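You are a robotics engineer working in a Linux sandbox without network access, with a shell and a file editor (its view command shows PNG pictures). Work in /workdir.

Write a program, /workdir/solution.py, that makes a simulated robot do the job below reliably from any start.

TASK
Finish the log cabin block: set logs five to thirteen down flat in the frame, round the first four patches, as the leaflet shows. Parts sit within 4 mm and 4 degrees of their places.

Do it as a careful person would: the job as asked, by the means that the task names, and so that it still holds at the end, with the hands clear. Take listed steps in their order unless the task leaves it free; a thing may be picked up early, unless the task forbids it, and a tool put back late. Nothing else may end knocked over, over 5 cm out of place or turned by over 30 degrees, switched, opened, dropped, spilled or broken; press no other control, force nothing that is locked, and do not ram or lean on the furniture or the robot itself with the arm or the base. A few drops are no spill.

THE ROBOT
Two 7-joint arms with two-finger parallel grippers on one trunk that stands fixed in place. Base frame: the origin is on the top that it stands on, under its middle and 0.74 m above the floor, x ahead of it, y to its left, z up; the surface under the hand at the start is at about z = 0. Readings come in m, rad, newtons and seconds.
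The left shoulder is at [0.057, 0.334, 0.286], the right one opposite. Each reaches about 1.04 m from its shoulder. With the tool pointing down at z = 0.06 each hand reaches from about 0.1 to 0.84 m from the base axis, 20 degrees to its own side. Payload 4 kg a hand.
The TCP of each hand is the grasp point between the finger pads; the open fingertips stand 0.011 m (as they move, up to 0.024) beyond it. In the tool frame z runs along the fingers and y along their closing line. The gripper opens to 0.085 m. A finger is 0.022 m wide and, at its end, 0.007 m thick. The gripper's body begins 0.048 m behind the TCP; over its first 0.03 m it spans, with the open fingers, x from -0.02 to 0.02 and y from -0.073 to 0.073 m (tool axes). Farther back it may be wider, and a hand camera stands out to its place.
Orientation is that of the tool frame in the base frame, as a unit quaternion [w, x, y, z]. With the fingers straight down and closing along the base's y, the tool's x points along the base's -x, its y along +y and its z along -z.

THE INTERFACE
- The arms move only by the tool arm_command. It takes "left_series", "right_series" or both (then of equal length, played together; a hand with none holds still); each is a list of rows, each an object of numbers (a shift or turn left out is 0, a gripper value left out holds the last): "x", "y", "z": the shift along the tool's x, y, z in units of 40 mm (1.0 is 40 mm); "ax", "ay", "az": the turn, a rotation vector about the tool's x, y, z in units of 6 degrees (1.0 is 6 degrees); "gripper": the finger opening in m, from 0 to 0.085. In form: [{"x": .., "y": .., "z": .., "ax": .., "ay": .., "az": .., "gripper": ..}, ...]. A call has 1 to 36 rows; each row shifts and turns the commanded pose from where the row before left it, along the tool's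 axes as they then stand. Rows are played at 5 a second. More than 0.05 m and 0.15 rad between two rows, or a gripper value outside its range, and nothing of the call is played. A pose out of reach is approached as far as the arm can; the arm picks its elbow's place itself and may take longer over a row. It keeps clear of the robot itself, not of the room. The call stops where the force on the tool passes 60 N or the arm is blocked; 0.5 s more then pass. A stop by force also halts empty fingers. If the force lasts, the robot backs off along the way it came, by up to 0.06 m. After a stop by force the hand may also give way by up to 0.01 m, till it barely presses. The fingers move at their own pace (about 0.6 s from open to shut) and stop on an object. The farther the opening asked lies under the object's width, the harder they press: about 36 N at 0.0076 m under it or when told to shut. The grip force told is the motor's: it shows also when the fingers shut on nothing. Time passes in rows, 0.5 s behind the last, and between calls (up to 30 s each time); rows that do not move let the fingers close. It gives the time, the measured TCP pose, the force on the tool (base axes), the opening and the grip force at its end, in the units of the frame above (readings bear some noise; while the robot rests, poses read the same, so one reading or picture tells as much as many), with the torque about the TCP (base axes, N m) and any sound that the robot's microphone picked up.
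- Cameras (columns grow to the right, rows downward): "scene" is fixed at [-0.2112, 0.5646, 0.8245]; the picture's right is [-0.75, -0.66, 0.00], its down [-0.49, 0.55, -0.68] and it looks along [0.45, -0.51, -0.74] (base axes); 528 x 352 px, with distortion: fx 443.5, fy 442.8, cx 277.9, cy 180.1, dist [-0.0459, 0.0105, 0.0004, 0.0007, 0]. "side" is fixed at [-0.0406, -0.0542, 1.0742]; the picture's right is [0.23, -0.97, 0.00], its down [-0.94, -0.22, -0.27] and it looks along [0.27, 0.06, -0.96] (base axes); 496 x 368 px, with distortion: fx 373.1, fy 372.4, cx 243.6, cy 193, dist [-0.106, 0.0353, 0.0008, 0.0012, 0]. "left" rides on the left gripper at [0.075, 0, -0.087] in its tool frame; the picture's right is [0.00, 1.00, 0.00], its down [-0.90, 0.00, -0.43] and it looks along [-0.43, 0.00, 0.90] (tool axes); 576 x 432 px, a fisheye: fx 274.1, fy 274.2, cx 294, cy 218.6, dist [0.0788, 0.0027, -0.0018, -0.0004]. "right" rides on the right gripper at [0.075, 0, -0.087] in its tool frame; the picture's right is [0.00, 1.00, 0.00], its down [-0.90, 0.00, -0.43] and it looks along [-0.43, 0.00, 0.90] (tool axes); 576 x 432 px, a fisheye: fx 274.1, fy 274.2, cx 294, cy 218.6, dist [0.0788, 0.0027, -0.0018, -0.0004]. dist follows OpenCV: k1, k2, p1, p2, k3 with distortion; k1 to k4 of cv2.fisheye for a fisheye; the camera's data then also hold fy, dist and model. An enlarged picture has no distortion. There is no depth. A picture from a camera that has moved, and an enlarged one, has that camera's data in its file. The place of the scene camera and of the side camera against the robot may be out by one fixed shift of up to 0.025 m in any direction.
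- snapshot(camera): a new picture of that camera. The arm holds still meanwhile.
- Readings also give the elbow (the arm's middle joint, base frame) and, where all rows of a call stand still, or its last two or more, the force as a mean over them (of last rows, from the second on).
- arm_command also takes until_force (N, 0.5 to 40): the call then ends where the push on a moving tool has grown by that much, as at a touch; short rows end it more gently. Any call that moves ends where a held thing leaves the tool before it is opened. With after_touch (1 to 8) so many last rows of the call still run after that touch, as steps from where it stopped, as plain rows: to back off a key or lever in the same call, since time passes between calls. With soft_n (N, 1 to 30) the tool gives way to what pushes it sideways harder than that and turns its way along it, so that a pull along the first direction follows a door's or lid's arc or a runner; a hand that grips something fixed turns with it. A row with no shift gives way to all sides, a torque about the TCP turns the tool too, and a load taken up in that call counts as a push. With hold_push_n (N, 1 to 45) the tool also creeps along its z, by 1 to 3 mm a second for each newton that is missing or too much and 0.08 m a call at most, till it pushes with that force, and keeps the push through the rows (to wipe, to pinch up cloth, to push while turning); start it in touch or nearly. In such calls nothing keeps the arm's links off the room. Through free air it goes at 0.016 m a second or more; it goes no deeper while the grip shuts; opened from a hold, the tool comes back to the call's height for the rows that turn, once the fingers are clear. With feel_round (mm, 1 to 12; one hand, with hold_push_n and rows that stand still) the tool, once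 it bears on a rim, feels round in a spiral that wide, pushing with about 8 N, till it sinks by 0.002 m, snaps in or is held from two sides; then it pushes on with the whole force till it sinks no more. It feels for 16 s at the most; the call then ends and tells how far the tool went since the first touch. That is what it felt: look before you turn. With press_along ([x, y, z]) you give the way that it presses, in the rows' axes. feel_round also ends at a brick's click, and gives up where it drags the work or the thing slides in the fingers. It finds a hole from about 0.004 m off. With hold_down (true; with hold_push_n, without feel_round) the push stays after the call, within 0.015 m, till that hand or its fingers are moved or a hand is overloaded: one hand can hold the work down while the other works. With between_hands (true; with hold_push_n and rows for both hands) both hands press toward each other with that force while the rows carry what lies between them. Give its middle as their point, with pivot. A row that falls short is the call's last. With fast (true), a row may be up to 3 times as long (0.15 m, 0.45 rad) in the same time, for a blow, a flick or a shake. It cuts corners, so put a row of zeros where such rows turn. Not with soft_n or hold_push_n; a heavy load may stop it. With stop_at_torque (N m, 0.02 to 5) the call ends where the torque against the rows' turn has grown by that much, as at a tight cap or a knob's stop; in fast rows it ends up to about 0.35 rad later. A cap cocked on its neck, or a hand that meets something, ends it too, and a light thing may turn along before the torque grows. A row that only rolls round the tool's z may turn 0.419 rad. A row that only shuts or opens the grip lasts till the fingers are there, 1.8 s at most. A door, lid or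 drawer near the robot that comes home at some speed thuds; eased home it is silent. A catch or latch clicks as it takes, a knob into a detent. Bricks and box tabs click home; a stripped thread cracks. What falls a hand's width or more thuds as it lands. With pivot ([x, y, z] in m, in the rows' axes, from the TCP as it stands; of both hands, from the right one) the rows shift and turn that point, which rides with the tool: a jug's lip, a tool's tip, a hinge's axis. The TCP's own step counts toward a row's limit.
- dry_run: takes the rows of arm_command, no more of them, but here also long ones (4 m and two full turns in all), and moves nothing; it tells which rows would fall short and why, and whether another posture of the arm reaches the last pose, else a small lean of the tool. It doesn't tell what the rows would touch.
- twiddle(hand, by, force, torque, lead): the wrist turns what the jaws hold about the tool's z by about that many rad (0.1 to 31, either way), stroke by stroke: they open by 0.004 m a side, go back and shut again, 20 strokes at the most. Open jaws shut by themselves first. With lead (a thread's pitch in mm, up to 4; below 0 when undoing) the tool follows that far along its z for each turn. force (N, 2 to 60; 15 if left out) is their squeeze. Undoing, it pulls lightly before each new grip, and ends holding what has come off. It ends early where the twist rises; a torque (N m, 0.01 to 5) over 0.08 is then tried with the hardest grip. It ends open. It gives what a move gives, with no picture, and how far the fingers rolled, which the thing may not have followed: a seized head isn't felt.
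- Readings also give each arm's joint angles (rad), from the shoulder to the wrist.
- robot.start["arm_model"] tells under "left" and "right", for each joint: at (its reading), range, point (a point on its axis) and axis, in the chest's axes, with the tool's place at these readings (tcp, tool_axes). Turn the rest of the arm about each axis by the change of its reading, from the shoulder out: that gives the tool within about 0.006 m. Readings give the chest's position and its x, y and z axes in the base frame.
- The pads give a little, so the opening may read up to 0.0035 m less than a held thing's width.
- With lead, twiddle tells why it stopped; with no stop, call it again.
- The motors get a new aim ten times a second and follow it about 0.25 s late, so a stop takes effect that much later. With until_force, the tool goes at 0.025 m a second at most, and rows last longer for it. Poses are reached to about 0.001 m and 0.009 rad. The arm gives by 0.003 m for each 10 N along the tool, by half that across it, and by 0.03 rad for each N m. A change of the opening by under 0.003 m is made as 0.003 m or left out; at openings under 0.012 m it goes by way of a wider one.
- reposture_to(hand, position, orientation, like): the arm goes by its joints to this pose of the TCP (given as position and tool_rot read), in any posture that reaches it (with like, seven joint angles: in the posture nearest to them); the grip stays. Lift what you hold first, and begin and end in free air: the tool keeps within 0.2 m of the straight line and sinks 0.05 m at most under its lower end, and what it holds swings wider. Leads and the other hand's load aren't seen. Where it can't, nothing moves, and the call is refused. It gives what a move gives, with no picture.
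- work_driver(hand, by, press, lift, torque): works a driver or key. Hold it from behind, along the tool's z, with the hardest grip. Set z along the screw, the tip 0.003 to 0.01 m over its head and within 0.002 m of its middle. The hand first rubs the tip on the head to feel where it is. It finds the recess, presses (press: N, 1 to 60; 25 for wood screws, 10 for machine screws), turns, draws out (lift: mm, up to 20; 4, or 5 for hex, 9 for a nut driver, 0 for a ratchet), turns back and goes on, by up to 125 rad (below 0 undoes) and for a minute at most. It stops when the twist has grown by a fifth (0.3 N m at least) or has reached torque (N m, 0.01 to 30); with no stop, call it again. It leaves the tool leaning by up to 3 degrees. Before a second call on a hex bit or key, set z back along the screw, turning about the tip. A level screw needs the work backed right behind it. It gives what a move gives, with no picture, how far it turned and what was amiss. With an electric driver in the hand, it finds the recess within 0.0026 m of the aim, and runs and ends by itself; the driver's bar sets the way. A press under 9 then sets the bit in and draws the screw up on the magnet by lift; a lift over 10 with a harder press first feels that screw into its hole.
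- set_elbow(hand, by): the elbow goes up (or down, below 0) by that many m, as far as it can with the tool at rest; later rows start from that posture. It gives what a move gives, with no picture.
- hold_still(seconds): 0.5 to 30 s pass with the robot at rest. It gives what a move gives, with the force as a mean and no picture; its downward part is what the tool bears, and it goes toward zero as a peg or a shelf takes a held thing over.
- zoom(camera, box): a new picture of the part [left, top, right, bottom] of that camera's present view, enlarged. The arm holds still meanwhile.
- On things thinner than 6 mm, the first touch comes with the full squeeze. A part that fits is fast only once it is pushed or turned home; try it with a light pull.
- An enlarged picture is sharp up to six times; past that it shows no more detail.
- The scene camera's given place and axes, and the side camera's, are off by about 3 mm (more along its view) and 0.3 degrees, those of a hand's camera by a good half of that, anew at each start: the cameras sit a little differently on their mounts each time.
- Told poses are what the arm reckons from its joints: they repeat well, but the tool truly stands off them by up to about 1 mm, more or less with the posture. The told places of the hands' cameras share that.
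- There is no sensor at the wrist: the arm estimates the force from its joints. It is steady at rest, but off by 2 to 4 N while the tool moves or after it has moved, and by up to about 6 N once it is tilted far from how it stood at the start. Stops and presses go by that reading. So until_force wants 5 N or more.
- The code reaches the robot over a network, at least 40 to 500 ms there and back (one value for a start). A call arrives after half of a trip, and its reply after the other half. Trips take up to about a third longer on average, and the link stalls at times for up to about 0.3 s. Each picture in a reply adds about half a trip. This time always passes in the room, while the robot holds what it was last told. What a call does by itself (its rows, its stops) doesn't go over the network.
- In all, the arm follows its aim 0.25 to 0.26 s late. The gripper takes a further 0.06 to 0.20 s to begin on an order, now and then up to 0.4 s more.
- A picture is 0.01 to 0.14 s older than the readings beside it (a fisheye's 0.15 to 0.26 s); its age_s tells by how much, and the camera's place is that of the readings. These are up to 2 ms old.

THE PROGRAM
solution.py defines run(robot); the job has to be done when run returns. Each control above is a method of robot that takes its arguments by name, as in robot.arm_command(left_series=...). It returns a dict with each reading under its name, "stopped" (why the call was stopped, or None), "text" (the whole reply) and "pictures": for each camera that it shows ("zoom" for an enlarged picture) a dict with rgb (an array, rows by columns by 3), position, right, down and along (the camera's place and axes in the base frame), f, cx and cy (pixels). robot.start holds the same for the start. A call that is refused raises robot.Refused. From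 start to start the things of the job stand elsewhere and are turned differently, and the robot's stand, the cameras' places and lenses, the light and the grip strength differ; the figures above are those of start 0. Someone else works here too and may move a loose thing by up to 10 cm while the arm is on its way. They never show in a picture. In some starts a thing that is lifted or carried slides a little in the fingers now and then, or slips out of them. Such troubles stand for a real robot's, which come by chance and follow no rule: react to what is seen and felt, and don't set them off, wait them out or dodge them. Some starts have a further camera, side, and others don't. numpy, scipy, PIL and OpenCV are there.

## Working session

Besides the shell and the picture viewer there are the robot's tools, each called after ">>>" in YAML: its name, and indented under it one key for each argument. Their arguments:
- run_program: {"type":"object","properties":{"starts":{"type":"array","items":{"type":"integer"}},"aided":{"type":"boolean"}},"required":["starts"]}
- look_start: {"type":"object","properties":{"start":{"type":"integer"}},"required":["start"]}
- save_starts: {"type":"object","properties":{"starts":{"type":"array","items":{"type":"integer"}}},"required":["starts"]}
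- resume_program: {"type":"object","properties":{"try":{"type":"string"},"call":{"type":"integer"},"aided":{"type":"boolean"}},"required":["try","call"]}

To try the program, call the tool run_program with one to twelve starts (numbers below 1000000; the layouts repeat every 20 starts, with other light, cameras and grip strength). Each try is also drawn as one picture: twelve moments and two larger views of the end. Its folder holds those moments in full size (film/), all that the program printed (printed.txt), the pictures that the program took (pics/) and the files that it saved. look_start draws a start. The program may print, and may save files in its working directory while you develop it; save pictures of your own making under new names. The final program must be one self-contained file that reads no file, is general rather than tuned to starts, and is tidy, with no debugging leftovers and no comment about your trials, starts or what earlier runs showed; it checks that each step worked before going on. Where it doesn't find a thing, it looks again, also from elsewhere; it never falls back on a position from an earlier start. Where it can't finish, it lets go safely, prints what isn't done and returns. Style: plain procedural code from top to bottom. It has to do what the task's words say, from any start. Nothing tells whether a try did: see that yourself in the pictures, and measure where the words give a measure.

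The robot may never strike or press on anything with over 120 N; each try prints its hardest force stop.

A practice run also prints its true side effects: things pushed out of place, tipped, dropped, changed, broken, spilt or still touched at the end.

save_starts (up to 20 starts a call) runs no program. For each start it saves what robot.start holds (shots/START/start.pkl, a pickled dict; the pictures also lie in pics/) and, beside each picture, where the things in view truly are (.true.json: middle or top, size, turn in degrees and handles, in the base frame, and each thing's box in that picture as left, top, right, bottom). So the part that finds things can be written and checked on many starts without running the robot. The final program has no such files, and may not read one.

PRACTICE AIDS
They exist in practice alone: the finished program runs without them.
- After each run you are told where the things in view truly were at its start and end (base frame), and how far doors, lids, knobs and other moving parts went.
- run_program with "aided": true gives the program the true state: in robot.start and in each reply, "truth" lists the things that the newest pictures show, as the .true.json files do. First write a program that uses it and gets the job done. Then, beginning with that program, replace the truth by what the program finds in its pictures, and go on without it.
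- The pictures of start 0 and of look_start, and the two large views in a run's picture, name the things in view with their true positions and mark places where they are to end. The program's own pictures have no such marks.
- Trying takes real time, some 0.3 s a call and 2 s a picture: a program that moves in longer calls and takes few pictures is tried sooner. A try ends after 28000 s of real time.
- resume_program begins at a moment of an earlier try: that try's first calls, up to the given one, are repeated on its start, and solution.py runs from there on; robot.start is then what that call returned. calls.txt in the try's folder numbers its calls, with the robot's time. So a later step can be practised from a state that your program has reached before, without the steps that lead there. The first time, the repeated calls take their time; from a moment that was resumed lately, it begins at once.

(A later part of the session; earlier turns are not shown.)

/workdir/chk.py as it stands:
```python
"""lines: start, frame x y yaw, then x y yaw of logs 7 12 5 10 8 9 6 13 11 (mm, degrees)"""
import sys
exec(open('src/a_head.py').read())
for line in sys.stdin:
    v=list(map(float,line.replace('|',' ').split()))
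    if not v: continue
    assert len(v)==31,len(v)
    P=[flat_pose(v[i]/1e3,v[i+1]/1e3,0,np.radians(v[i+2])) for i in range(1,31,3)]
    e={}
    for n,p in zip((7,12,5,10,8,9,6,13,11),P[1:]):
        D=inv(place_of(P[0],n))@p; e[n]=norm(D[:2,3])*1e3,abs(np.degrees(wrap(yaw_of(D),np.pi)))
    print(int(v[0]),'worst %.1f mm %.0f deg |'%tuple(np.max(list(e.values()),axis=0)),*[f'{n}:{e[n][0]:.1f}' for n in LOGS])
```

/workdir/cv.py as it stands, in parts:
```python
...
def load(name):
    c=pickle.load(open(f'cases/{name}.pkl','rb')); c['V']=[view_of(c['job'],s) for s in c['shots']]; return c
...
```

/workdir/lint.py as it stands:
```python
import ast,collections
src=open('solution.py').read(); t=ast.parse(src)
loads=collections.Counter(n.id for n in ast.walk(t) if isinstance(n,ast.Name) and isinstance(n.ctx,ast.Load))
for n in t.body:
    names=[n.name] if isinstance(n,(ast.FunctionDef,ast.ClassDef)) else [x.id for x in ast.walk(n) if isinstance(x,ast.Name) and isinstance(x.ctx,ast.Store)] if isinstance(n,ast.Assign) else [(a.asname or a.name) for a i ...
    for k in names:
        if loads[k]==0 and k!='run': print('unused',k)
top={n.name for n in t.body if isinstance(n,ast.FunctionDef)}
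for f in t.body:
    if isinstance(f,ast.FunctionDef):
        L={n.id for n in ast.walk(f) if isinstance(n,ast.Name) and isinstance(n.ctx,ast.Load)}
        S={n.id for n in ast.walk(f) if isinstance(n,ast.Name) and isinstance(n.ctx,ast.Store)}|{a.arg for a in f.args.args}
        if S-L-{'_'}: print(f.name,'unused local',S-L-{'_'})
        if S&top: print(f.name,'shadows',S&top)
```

View /workdir/v/a.png

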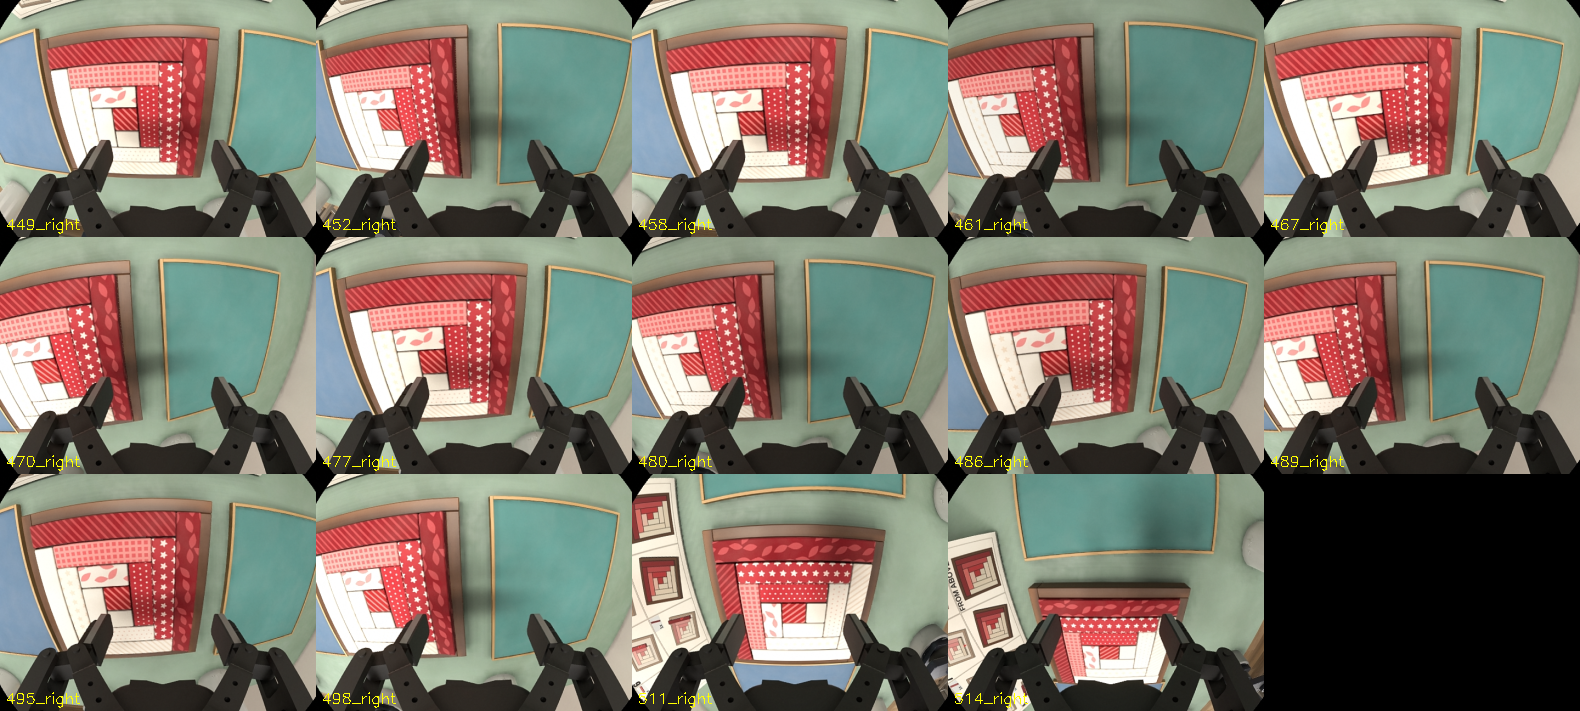

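>>> run_program:
  starts: [73104,51266,88809,24611,90214,37716,65518,12003,45607,78115]

```text
start 73104: the program ran to its end; ended at 871 s after 412 calls; force stops 0; side effects: none; picture: runs/033_start73104/film.png
truly, at the start (base frame, m): block frame middle [0.325, -0.027, 0.017], turned 90.0 degrees; pale flowered log middle [0.028, 0.156, 0.008], turned 102.0 degrees; dark striped log middle [0.287, 0.274, 0.016], turned -91.0 degrees; dotted log middle [0.359, 0.253, 0.016], turned 89.0 degrees; pale striped log middle [0.411, 0.274, 0.016], turned -92.0 degrees; checked log middle [0.473, 0.266, 0.016], turned -89.0 degrees; flowered log middle [0.082, -0.152, 0.008], turned -100.0 degrees; pale dotted log middle [0.318, -0.326, 0.016], turned -91.0 degrees; dark leafy log middle [0.38, -0.334, 0.016], turned -89.0 degrees; plain log middle [0.459, -0.306, 0.016], turned 87.0 degrees; log cabin leaflet middle [0.636, -0.04, 0.133], turned -91.0 degrees; blue log tray middle [0.349, 0.27, 0.006], turned -90.0 degrees; teal log tray middle [0.349, -0.33, 0.006], turned -90.0 degrees
truly, at the end (base frame, m): block frame middle [0.325, -0.027, 0.017], turned 90.0 degrees; pale flowered log middle [0.34, -0.094, 0.026], turned 0.0 degrees; dark striped log middle [0.226, -0.043, 0.026], turned -91.0 degrees; dotted log middle [0.325, 0.007, 0.026], turned 0.0 degrees; pale striped log middle [0.423, -0.028, 0.026], turned -90.0 degrees; checked log middle [0.258, -0.043, 0.026], turned -90.0 degrees; flowered log middle [0.325, 0.038, 0.026], turned 0.0 degrees; pale dotted log middle [0.391, -0.028, 0.026], turned -91.0 degrees; dark leafy log middle [0.325, 0.072, 0.026], turned -1.0 degrees; plain log middle [0.34, -0.125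, 0.026], turned 180.0 degrees
log 9 was moved
log 13 did not come up

start 51266: the program ran to its end; ended at 998 s after 441 calls; force stops 0; side effects: none; picture: runs/033_start51266/film.png
truly, at the start (base frame, m): block frame middle [0.258, 0.068, 0.017], turned -97.0 degrees; pale flowered log middle [0.175, 0.366, 0.016], turned -88.0 degrees; dark striped log middle [0.237, 0.374, 0.016], turned -91.0 degrees; dotted log middle [0.299, 0.366, 0.016], turned -89.0 degrees; pale striped log middle [0.361, 0.374, 0.016], turned -92.0 degrees; checked log middle [0.566, 0.387, 0.008], turned 130.0 degrees; flowered log middle [0.19, -0.257, 0.016], turned -85.0 degrees; pale dotted log middle [0.251, -0.245, 0.016], turned -87.0 degrees; dark leafy log middle [0.314, -0.248, 0.016], turned -86.0 degrees; plain log middle [0.375, -0.236, 0.016], turned -88.0 degrees; log cabin leaflet middle [0.575, 0.062, 0.133], turned -88.0 degrees; blue log tray middle [0.299, 0.37, 0.006], turned -90.0 degrees; teal log tray middle [0.283, -0.246, 0.006], turned -86.0 degrees
truly, at the end (base frame, m): block frame middle [0.258, 0.068, 0.017], turned -97.0 degrees; pale flowered log middle [0.249, 0.136, 0.026], turned 173.0 degrees; dark striped log middle [0.357, 0.073, 0.026], turned -96.0 degrees; dotted log middle [0.255, 0.034, 0.026], turned 173.0 degrees; pale striped log middle [0.16, 0.081, 0.026], turned -97.0 degrees; checked log middle [0.325, 0.076, 0.026], turned 84.0 degrees; flowered log middle [0.249, 0.003, 0.026], turned -7.0 degrees; pale dotted log middle [0.192, 0.076, 0.026], turned -97.0 degrees; dark leafy log middle [0.246, -0.029, 0.026], turned -7.0 degrees; plain log middle [0.253, 0.168, 0.026], turned -7.0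 degrees
log 6 was pushed out of its place

start 88809: the program ran to its end; ended at 937 s after 414 calls; force stops 0; side effects: none; picture: runs/033_start88809/film.png
truly, at the start (base frame, m): block frame middle [0.277, 0.12, 0.017], turned -3.0 degrees; pale flowered log middle [0.156, 0.434, 0.016], turned -86.0 degrees; dark striped log middle [0.218, 0.445, 0.016], turned -88.0 degrees; dotted log middle [0.28, 0.44, 0.016], turned -87.0 degrees; pale striped log middle [0.448, 0.158, 0.008], turned -90.0 degrees; checked log middle [0.404, 0.445, 0.016], turned -86.0 degrees; flowered log middle [0.467, -0.201, 0.008], turned -94.0 degrees; pale dotted log middle [0.258, -0.165, 0.016], turned -91.0 degrees; dark leafy log middle [0.32, -0.173, 0.016], turned -89.0 degrees; plain log middle [0.382, -0.164, 0.016], turned -92.0 degrees; log cabin leaflet middle [0.582, 0.137, 0.133], turned -91.0 degrees; blue log tray middle [0.28, 0.444, 0.006], turned -87.0 degrees; teal log tray middle [0.289, -0.169, 0.006], turned -90.0 degrees
truly, at the end (base frame, m): block frame middle [0.277, 0.12, 0.017], turned -3.0 degrees; pale flowered log middle [0.21, 0.107, 0.026], turned 87.0 degrees; dark striped log middle [0.267, 0.219, 0.026], turned 176.0 degrees; dotted log middle [0.312, 0.118, 0.026], turned -94.0 degrees; pale striped log middle [0.272, 0.022, 0.026], turned 177.0 degrees; checked log middle [0.265, 0.187, 0.026], turned 177.0 degrees; flowered log middle [0.343, 0.116, 0.026], turned -94.0 degrees; pale dotted log middle [0.273, 0.054, 0.026], turned -3.0 degrees; dark leafy log middle [0.375, 0.114, 0.026], turned -93.0 degrees; plain log middle [0.179, 0.109, 0.026], turned -93.0 degrees

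start 24611: the program ran to its end; ended at 809 s after 391 calls; force stops 0; side effects: none; picture: runs/033_start24611/film.png
truly, at the start (base frame, m): block frame middle [0.357, -0.028, 0.017], turned -82.0 degrees; pale flowered log middle [0.442, 0.289, 0.016], turned -100.0 degrees; dark striped log middle [0.317, 0.332, 0.016], turned -89.0 degrees; dotted log middle [0.38, 0.326, 0.016], turned -88.0 degrees; pale striped log middle [0.143, 0.265, 0.008], turned 89.0 degrees; checked log middle [0.504, 0.329, 0.016], turned -87.0 degrees; flowered log middle [0.125, -0.108, 0.008], turned -66.0 degrees; pale dotted log middle [0.318, -0.326, 0.016], turned -91.0 degrees; dark leafy log middle [0.38, -0.334, 0.016], turned -89.0 degrees; plain log middle [0.442, -0.326, 0.016], turned -92.0 degrees; log cabin leaflet middle [0.631, -0.038, 0.133], turned -90.0 degrees; blue log tray middle [0.38, 0.33, 0.006], turned -88.0 degrees; teal log tray middle [0.349, -0.33, 0.006], turned -90.0 degrees
truly, at the end (base frame, m): block frame middle [0.357, -0.028, 0.017], turned -82.0 degrees; pale flowered log middle [0.332, 0.034, 0.026], turned -172.0 degrees; dark striped log middle [0.452, 0.002, 0.026], turned -82.0 degrees; dotted log middle [0.362, -0.062, 0.026], turned -171.0 degrees; pale striped log middle [0.26, -0.042, 0.026], turned 98.0 degrees; checked log middle [0.42, -0.004, 0.026], turned -82.0 degrees; flowered log middle [0.366, -0.094, 0.026], turned 8.0 degrees; pale dotted log middle [0.291, -0.038, 0.026], turned -82.0 degrees; dark leafy log middle [0.371, -0.126, 0.026], turned 8.0 degrees; plain log middle [0.327, 0.066, 0.026], turned 8.0 degrees
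log 10 was moved

start 90214: the program ran to its end; ended at 858 s after 374 calls; force stops 0; side effects: none; picture: runs/033_start90214/film.png
truly, at the start (base frame, m): block frame middle [0.368, -0.07, 0.017], turned -95.0 degrees; pale flowered log middle [0.11, 0.037, 0.008], turned 108.0 degrees; dark striped log middle [0.287, 0.224, 0.016], turned -91.0 degrees; dotted log middle [0.349, 0.216, 0.016], turned -89.0 degrees; pale striped log middle [0.411, 0.224, 0.016], turned -92.0 degrees; checked log middle [0.473, 0.216, 0.016], turned -89.0 degrees; flowered log middle [0.256, -0.37, 0.016], turned -92.0 degrees; pale dotted log middle [0.319, -0.366, 0.016], turned -95.0 degrees; dark leafy log middle [0.38, -0.378, 0.016], turned -93.0 degrees; plain log middle [0.442, -0.374, 0.016], turned -96.0 degrees; blue log tray middle [0.349, 0.22, 0.006], turned -90.0 degrees; log cabin leaflet middle [0.63, -0.076, 0.133], turned -91.0 degrees; teal log tray middle [0.349, -0.372, 0.006], turned -94.0 degrees
truly, at the end (base frame, m): block frame middle [0.368, -0.07, 0.017], turned -95.0 degrees; pale flowered log middle [0.359, -0.003, 0.026], turned 174.0 degrees; dark striped log middle [0.467, -0.064, 0.026], turned -96.0 degrees; dotted log middle [0.365, -0.104, 0.026], turned 174.0 degrees; pale striped log middle [0.27, -0.061, 0.026], turned -95.0 degrees; checked log middle [0.435, -0.061, 0.026], turned -96.0 degrees; flowered log middle [0.362, -0.136, 0.026], turned -6.0 degrees; pale dotted log middle [0.302, -0.063, 0.026], turned -96.0 degrees; dark leafy log middle [0.359, -0.168, 0.026], turned -5.0 degrees; plain log middle [0.361, 0.029, 0.026], turned -6.0 degrees

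start 37716: the program ran to its end; ended at 829 s after 395 calls; force stops 0; side effects: none; picture: runs/033_start37716/film.png
truly, at the start (base frame, m): block frame middle [0.368, -0.028, 0.017], turned -94.0 degrees; pale flowered log middle [0.211, 0.257, 0.016], turned -86.0 degrees; dark striped log middle [0.272, 0.268, 0.016], turned -89.0 degrees; dotted log middle [0.332, 0.306, 0.016], turned 94.0 degrees; pale striped log middle [0.395, 0.204, 0.016], turned 16.0 degrees; checked log middle [0.554, 0.343, 0.008], turned -108.0 degrees; flowered log middle [0.233, -0.352, 0.016], turned -92.0 degrees; pale dotted log middle [0.295, -0.348, 0.016], turned -95.0 degrees; dark leafy log middle [0.357, -0.36, 0.016], turned -93.0 degrees; plain log middle [0.419, -0.356, 0.016], turned -96.0 degrees; teal log tray middle [0.326, -0.354, 0.006], turned -94.0 degrees; log cabin leaflet middle [0.63, -0.053, 0.133], turned -90.0 degrees; blue log tray middle [0.334, 0.266, 0.006], turned -88.0 degrees
truly, at the end (base frame, m): block frame middle [0.368, -0.028, 0.017], turned -94.0 degrees; pale flowered log middle [0.358, 0.04, 0.026], turned 176.0 degrees; dark striped log middle [0.468, -0.018, 0.026], turned -94.0 degrees; dotted log middle [0.367, -0.062, 0.026], turned -4.0 degrees; pale striped log middle [0.27, -0.021, 0.026], turned -94.0 degrees; checked log middle [0.436, -0.016, 0.026], turned -94.0 degrees; flowered log middle [0.364, -0.094, 0.026], turned -4.0 degrees; pale dotted log middle [0.303, -0.024, 0.026], turned -94.0 degrees; dark leafy log middle [0.362, -0.126, 0.026], turned -4.0 degrees; plain log middle [0.36, 0.071, 0.026], turned -4.0 degrees
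log 9 was moved

start 65518: the program ran to its end; ended at 783 s after 373 calls; force stops 0; side effects: none; picture: runs/033_start65518/film.png
truly, at the start (base frame, m): block frame middle [0.349, -0.113, 0.017], turned -90.0 degrees; pale flowered log middle [0.091, 0.187, 0.008], turned -108.0 degrees; dark striped log middle [0.287, 0.174, 0.016], turned -91.0 degrees; dotted log middle [0.349, 0.166, 0.016], turned -89.0 degrees; pale striped log middle [0.411, 0.174, 0.016], turned -92.0 degrees; checked log middle [0.473, 0.166, 0.016], turned -89.0 degrees; flowered log middle [0.246, -0.432, 0.016], turned -86.0 degrees; pale dotted log middle [0.307, -0.42, 0.016], turned -88.0 degrees; dark leafy log middle [0.37, -0.425, 0.016], turned -87.0 degrees; plain log middle [0.431, -0.414, 0.016], turned -89.0 degrees; log cabin leaflet middle [0.632, -0.127, 0.133], turned -89.0 degrees; teal log tray middle [0.339, -0.423, 0.006], turned -87.0 degrees; blue log tray middle [0.349, 0.17, 0.006], turned -90.0 degrees
truly, at the end (base frame, m): block frame middle [0.349, -0.113, 0.017], turned -90.0 degrees; pale flowered log middle [0.333, -0.047, 0.026], turned -180.0 degrees; dark striped log middle [0.448, -0.097, 0.026], turned -90.0 degrees; dotted log middle [0.349, -0.148, 0.026], turned -179.0 degrees; pale striped log middle [0.251, -0.114, 0.026], turned -90.0 degrees; checked log middle [0.416, -0.098, 0.026], turned -90.0 degrees; flowered log middle [0.35, -0.18, 0.026], turned 0.0 degrees; pale dotted log middle [0.283, -0.114, 0.026], turned -89.0 degrees; dark leafy log middle [0.35, -0.211, 0.026], turned 0.0 degrees; plain log middle [0.334, -0.016, 0.026], turned 0.0 degrees

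start 12003: the program ran to its end; ended at 942 s after 446 calls; force stops 0; side effects: none; picture: runs/033_start12003/film.png
truly, at the start (base frame, m): block frame middle [0.289, 0.105, 0.017], turned -90.0 degrees; pale flowered log middle [0.095, 0.133, 0.008], turned 109.0 degrees; dark striped log middle [0.237, 0.424, 0.016], turned -91.0 degrees; dotted log middle [0.299, 0.416, 0.016], turned -89.0 degrees; pale striped log middle [0.361, 0.424, 0.016], turned -92.0 degrees; checked log middle [0.423, 0.416, 0.016], turned -89.0 degrees; flowered log middle [0.199, -0.209, 0.016], turned -91.0 degrees; pale dotted log middle [0.262, -0.204, 0.016], turned -93.0 degrees; dark leafy log middle [0.323, -0.214, 0.016], turned -92.0 degrees; plain log middle [0.385, -0.209, 0.016], turned -94.0 degrees; blue log tray middle [0.299, 0.42, 0.006], turned -90.0 degrees; log cabin leaflet middle [0.588, 0.106, 0.133], turned -90.0 degrees; teal log tray middle [0.292, -0.209, 0.006], turned -92.0 degrees
truly, at the end (base frame, m): block frame middle [0.289, 0.105, 0.017], turned -90.0 degrees; pale flowered log middle [0.274, 0.172, 0.026], turned 180.0 degrees; dark striped log middle [0.387, 0.12, 0.026], turned -90.0 degrees; dotted log middle [0.288, 0.07, 0.026], turned 180.0 degrees; pale striped log middle [0.191, 0.105, 0.026], turned -91.0 degrees; checked log middle [0.355, 0.119, 0.026], turned -91.0 degrees; flowered log middle [0.288, 0.039, 0.026], turned -1.0 degrees; pale dotted log middle [0.222, 0.106, 0.026], turned -91.0 degrees; dark leafy log middle [0.289, 0.007, 0.026], turned 0.0 degrees; plain log middle [0.273, 0.203, 0.026], turned 0.0 degrees
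log 6 was moved
log 8 did not get to its place

start 45607: the program ran to its end; ended at 1031 s after 398 calls; force stops 0; side effects: none; picture: runs/033_start45607/film.png
truly, at the start (base frame, m): block frame middle [0.3, 0.014, 0.017], turned -95.0 degrees; pale flowered log middle [0.086, 0.198, 0.008], turned -112.0 degrees; dark striped log middle [0.237, 0.324, 0.016], turned -91.0 degrees; dotted log middle [0.293, 0.274, 0.016], turned 102.0 degrees; pale striped log middle [0.361, 0.324, 0.016], turned -92.0 degrees; checked log middle [0.6, 0.357, 0.008], turned 103.0 degrees; flowered log middle [0.198, -0.331, 0.016], turned -89.0 degrees; pale dotted log middle [0.261, -0.324, 0.016], turned -91.0 degrees; dark leafy log middle [0.322, -0.332, 0.016], turned -90.0 degrees; plain log middle [0.385, -0.325, 0.016], turned -92.0 degrees; log cabin leaflet middle [0.576, 0.038, 0.133], turned -87.0 degrees; teal log tray middle [0.292, -0.328, 0.006], turned -90.0 degrees; blue log tray middle [0.299, 0.32, 0.006], turned -90.0 degrees
truly, at the end (base frame, m): block frame middle [0.3, 0.014, 0.017], turned -95.0 degrees; pale flowered log middle [0.29, 0.081, 0.026], turned 176.0 degrees; dark striped log middle [0.399, 0.021, 0.026], turned -95.0 degrees; dotted log middle [0.296, -0.02, 0.026], turned -5.0 degrees; pale striped log middle [0.202, 0.022, 0.026], turned -96.0 degrees; checked log middle [0.367, 0.024, 0.026], turned 84.0 degrees; flowered log middle [0.293, -0.052, 0.026], turned -5.0 degrees; pale dotted log middle [0.233, 0.02, 0.026], turned -95.0 degrees; dark leafy log middle [0.291, -0.084, 0.026], turned -5.0 degrees; plain log middle [0.293, 0.113, 0.026], turned -5.0 degrees

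start 78115: the program ran to its end; ended at 844 s after 373 calls; force stops 0; side effects: none; picture: runs/033_start78115/film.png
truly, at the start (base frame, m): block frame middle [0.311, -0.122, 0.017], turned -92.0 degrees; pale flowered log middle [0.087, 0.197, 0.008], turned -103.0 degrees; dark striped log middle [0.287, 0.174, 0.016], turned -91.0 degrees; dotted log middle [0.349, 0.166, 0.016], turned -89.0 degrees; pale striped log middle [0.411, 0.174, 0.016], turned -92.0 degrees; checked log middle [0.573, 0.14, 0.008], turned -18.0 degrees; flowered log middle [0.236, -0.449, 0.016], turned -80.0 degrees; pale dotted log middle [0.296, -0.432, 0.016], turned -83.0 degrees; dark leafy log middle [0.359, -0.431, 0.016], turned -81.0 degrees; plain log middle [0.419, -0.415, 0.016], turned -84.0 degrees; log cabin leaflet middle [0.63, -0.121, 0.133], turned -91.0 degrees; teal log tray middle [0.328, -0.432, 0.006], turned -82.0 degrees; blue log tray middle [0.349, 0.17, 0.006], turned -90.0 degrees
truly, at the end (base frame, m): block frame middle [0.311, -0.122, 0.017], turned -92.0 degrees; pale flowered log middle [0.298, -0.055, 0.026], turned 178.0 degrees; dark striped log middle [0.41, -0.109, 0.026], turned -92.0 degrees; dotted log middle [0.31, -0.157, 0.026], turned 178.0 degrees; pale striped log middle [0.213, -0.118, 0.026], turned -92.0 degrees; checked log middle [0.378, -0.108, 0.026], turned -92.0 degrees; flowered log middle [0.309, -0.188, 0.026], turned -2.0 degrees; pale dotted log middle [0.245, -0.12, 0.026], turned -92.0 degrees; dark leafy log middle [0.307, -0.22, 0.026], turned -2.0 degrees; plain log middle [0.299, -0.023, 0.026], turned -2.0 degrees
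```

```bash
cd /workdir && python3 chk.py <<'E'
73104 325 -27 90|340 -94 0|226 -43 -91|325 7 0|423 -28 -90|258 -43 -90|325 38 0|391 -28 -91|325 72 -1|340 -125 180
51266 258 68 -97|249 136 173|357 73 -96|255 34 173|160 81 -97|325 76 84|249 3 -7|192 76 -97|246 -29 -7|253 168 -7
88809 277 120 -3|210 107 87|267 219 176|312 118 -94|272 22 177|265 187 177|343 116 -94|273 54 -3|375 114 -93|179 109 -93
24611 357 -28 -82|332 34 -172|452 2 -82|362 -62 -171|260 -42 98|420 -4 -82|366 -94 8|291 -38 -82|371 -126 8|327 66 8
90214 368 -70 -95|359 -3 174|467 -64 -96|365 -104 174|270 -61 -95|435 -61 -96|362 -136 -6|302 -63 -96|359 -168 -5|361 29 -6
37716 368 -28 -94|358 40 176|468 -18 -94|367 -62 -4|270 -21 -94|436 -16 -94|364 -94 -4|303 -24 -94|362 -126 -4|360 71 -4
65518 349 -113 -90|333 -47 -180|448 -97 -90|349 -148 -179|251 -114 -90|416 -98 -90|350 -180 0|283 -114 -89|350 -211 0|334 -16 0
12003 289 105 -90|274 172 180|387 120 -90|288 70 180|191 105 -91|355 119 -91|288 39 -1|222 106 -91|289 7 0|273 203 0
45607 300 14 -95|290 81 176|399 21 -95|296 -20 -5|202 22 -96|367 24 84|293 -52 -5|233 20 -95|291 -84 -5|293 113 -5
78115 311 -122 -92|298 -55 178|410 -109 -92|310 -157 178|213 -118 -92|378 -108 -92|309 -188 -2|245 -120 -92|307 -220 -2|299 -23 -2
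E
python3 - <<'E'
import cv2,numpy as np,glob,os,json
ims=[]
for run in sorted(glob.glob('runs/03[123]_*')):
    txt=open(run+'/printed.txt').read()
    if 'did not come up' not in txt and 'did not get to' not in txt: continue
    fs=sorted(glob.glob(run+'/pics/*.png'),key=lambda f:int(os.path.basename(f).split('_')[0]))[4:]
    P=[json.load(open(f[:-4]+'.json')) for f in fs]; z=[p['position'][2] for p in P]; N=[int(os.path.basename(f).split('_')[0]) for f in fs]
    # a close grasp view followed at once by an inspection pair, with no line-up view between
    for i in range(8,len(fs)-2):
        tz=[p['position'][2]-(-0.087*0) for p in P[i:i+3]]
        if z[i]<0.175 and z[i-1]>0.17 and z[i-1]<0.3 and z[i+1]>0.18 and N[i+2]-N[i+1]==3 and N[i+1]-N[i]>=10:
            t=cv2.resize(cv2.imread(fs[i+1]),None,fx=0.55,fy=0.55,interpolation=cv2.INTER_AREA); cv2.putText(t,run[14:]+' '+str(N[i+1]),(5,228),0,0.55,(0,255,255),1); ims.append(t)
    print(run[5:],txt.strip().split('\n'))
while len(ims)%5: ims.append(ims[0]*0)
cv2.imwrite('v/a.png',np.vstack([np.hstack(ims[i:i+5]) for i in range(0,len(ims),5)])); print(len(ims))
E
```

```text
73104 worst 1.7 mm 1 deg | 5:0.9 6:1.2 7:0.9 8:0.3 9:1.7 10:1.1 11:1.0 12:0.6 13:0.6
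51266 worst 1.5 mm 1 deg | 5:1.4 6:0.2 7:1.4 8:1.2 9:1.5 10:1.1 11:1.3 12:1.4 13:0.7
88809 worst 1.1 mm 1 deg | 5:0.2 6:0.8 7:0.8 8:0.6 9:0.8 10:0.3 11:1.1 12:0.7 13:0.9
24611 worst 1.8 mm 1 deg | 5:0.6 6:0.7 7:1.8 8:1.3 9:0.3 10:0.5 11:1.4 12:0.6 13:0.6
90214 worst 1.3 mm 1 deg | 5:0.8 6:1.3 7:1.3 8:1.3 9:0.5 10:0.4 11:0.5 12:1.3 13:0.4
37716 worst 1.7 mm 0 deg | 5:1.6 6:1.7 7:1.3 8:0.9 9:0.8 10:0.2 11:1.0 12:1.2 13:0.9
65518 worst 1.7 mm 1 deg | 5:0.1 6:1.2 7:0.7 8:0.9 9:1.0 10:1.1 11:1.7 12:0.6 13:1.1
12003 worst 2.0 mm 1 deg | 5:1.0 6:1.0 7:0.9 8:2.0 9:1.2 10:0.4 11:0.4 12:1.0 13:0.4
45607 worst 1.3 mm 1 deg | 5:1.2 6:0.6 7:0.8 8:0.8 9:1.3 10:0.6 11:0.5 12:0.5 13:0.4
78115 worst 0.7 mm 0 deg | 5:0.2 6:0.7 7:0.6 8:0.5 9:0.7 10:0.7 11:0.5 12:0.6 13:0.7
031_start407 ['log 8 did not come up']
031_start408 ['log 13 did not get to its place', 'log 13 did not come up']
032_start411 ['log 12 did not come up']
032_start416 ['log 9 was moved', 'log 9 did not get to its place', 'log 10 was pushed out of its place']
032_start418 ['log 8 did not come up', 'log 12 did not come up', 'log 13 did not lie still']
033_start12003 ['log 6 was moved', 'log 8 did not get to its place']
033_start73104 ['log 9 was moved', 'log 13 did not come up']
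5
```

View /workdir/v/a.png

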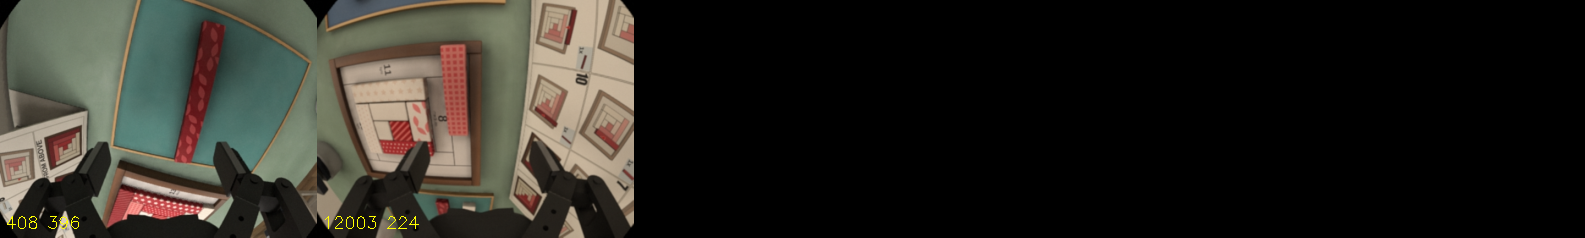

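```bash
cd /workdir && python3 - <<'E'
import cv2,numpy as np,glob,os,json
ims=[]
def load(run):
    fs=sorted(glob.glob(run+'/pics/*.png'),key=lambda f:int(os.path.basename(f).split('_')[0])); fs=[f for f in fs if not os.path.basename(f).startswith('000')]
    return fs,[json.load(open(f[:-4]+'.json'))['position'] for f in fs],[int(os.path.basename(f).split('_')[0]) for f in fs]
def add(run,f,n):
    t=cv2.resize(cv2.imread(f),None,fx=0.55,fy=0.55,interpolation=cv2.INTER_AREA); cv2.putText(t,run[14:]+' '+str(n),(5,228),0,0.55,(0,255,255),1); ims.append(t)
for run in ['runs/031_start407','runs/031_start408','runs/032_start411','runs/032_start416','runs/032_start418','runs/033_start73104']:
    fs,P,N=load(run); z=[p[2] for p in P]
    for i in range(8,len(fs)-2):
        if z[i]<0.19 and z[i-1]<0.3 and N[i]-N[i-1]<=8 and N[i+2]-N[i+1]==3 and 7<=N[i+1]-N[i]<=13 and z[i]<z[i-1]-0.03 and z[i+1]>z[i]+0.03: add(run,fs[i+1],N[i+1])
while len(ims)%5: ims.append(ims[0]*0)
for run in ['runs/031_start406','runs/033_start51266']:
    fs,P,N=load(run); print(run,[(n,round(p[2],2)) for n,p in zip(N,P) if 225<n<320])
cv2.imwrite('v/a.png',np.vstack([np.hstack(ims[i:i+5]) for i in range(0,len(ims),5)])); print(len(ims))
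E
```

```text
runs/031_start406 [(228, 0.17), (237, 0.23), (240, 0.23), (246, 0.59), (248, 0.59), (253, 0.21), (259, 0.15), (266, 0.17), (276, 0.23), (279, 0.23), (284, 0.59), (286, 0.59), (292, 0.21), (297, 0.15), (304, 0.17), (314, 0.23), (317, 0.23)]
runs/033_start51266 [(231, 0.59), (233, 0.59), (239, 0.2), (244, 0.14), (251, 0.17), (261, 0.23), (264, 0.23), (270, 0.22), (273, 0.22), (287, 0.23), (290, 0.23), (296, 0.59), (298, 0.59), (303, 0.21), (308, 0.15), (316, 0.17)]
5
```

View /workdir/v/a.png

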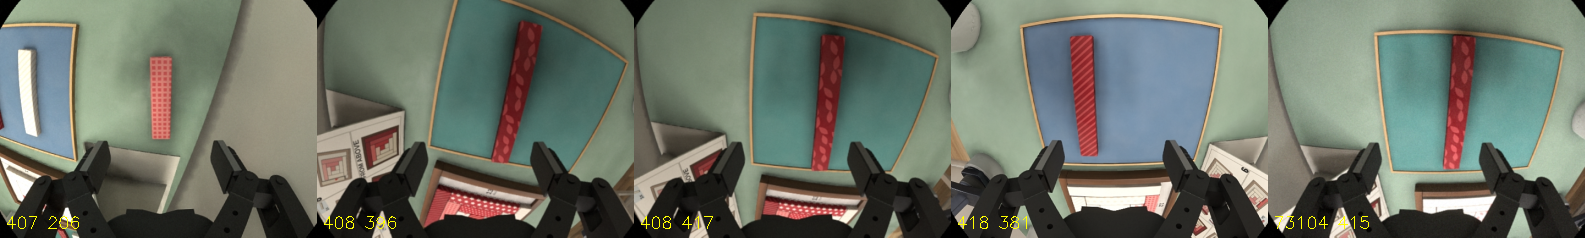

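```bash
cd /workdir && md5sum solution.py runs/03[123]_*/solution.py | cut -d' ' -f1 | sort | uniq -c; python3 lint.py; grep -n -E "open\(|pickle|truth|harness|TODO|debug" solution.py; grep -n "^\s*#" solution.py | grep -v -- "-----"; tail -18 solution.py
```

```text
     31 4bbac1d703f7611751f0aebf9741f8ab
15:# The block. Each log has its colour, its length and the middle of its place.
33:# The robot. The hand is modelled by spheres (x, y, z, radius) in the tool frame.
49:# Maps of the table as seen from above.
277:    # Overexposure takes the colour cast out of white and leaves only a tinge of pink.

def run(robot):
    job = dict(robot=robot, reading=robot.start, table={}, mount={hand: np.eye(4) for hand in SIDES},
               frame=None, leaves=np.zeros(4), leaflet=None, logs={}, homes={}, laid=[], barred=[])
    job["aim"] = {hand: measured_tool(job, hand) for hand in SIDES}
    job["eyes"] = [hand for hand in SIDES if shows_enough(robot.start["pictures"][hand])]
    try:
        survey(job, min(LOGS))
        for hand in job["eyes"]:
            calibrate(job, hand)
        for number in LOGS:
            lay(job, number)
        for hand in SIDES:
            park(job, hand)
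    except (Trouble, robot.Refused) as trouble:
        print(f"Stopped: {trouble}. Not laid: logs {[number for number in LOGS if number not in job['laid']]}.")
        for hand in SIDES:
            let_go(job, hand)
```

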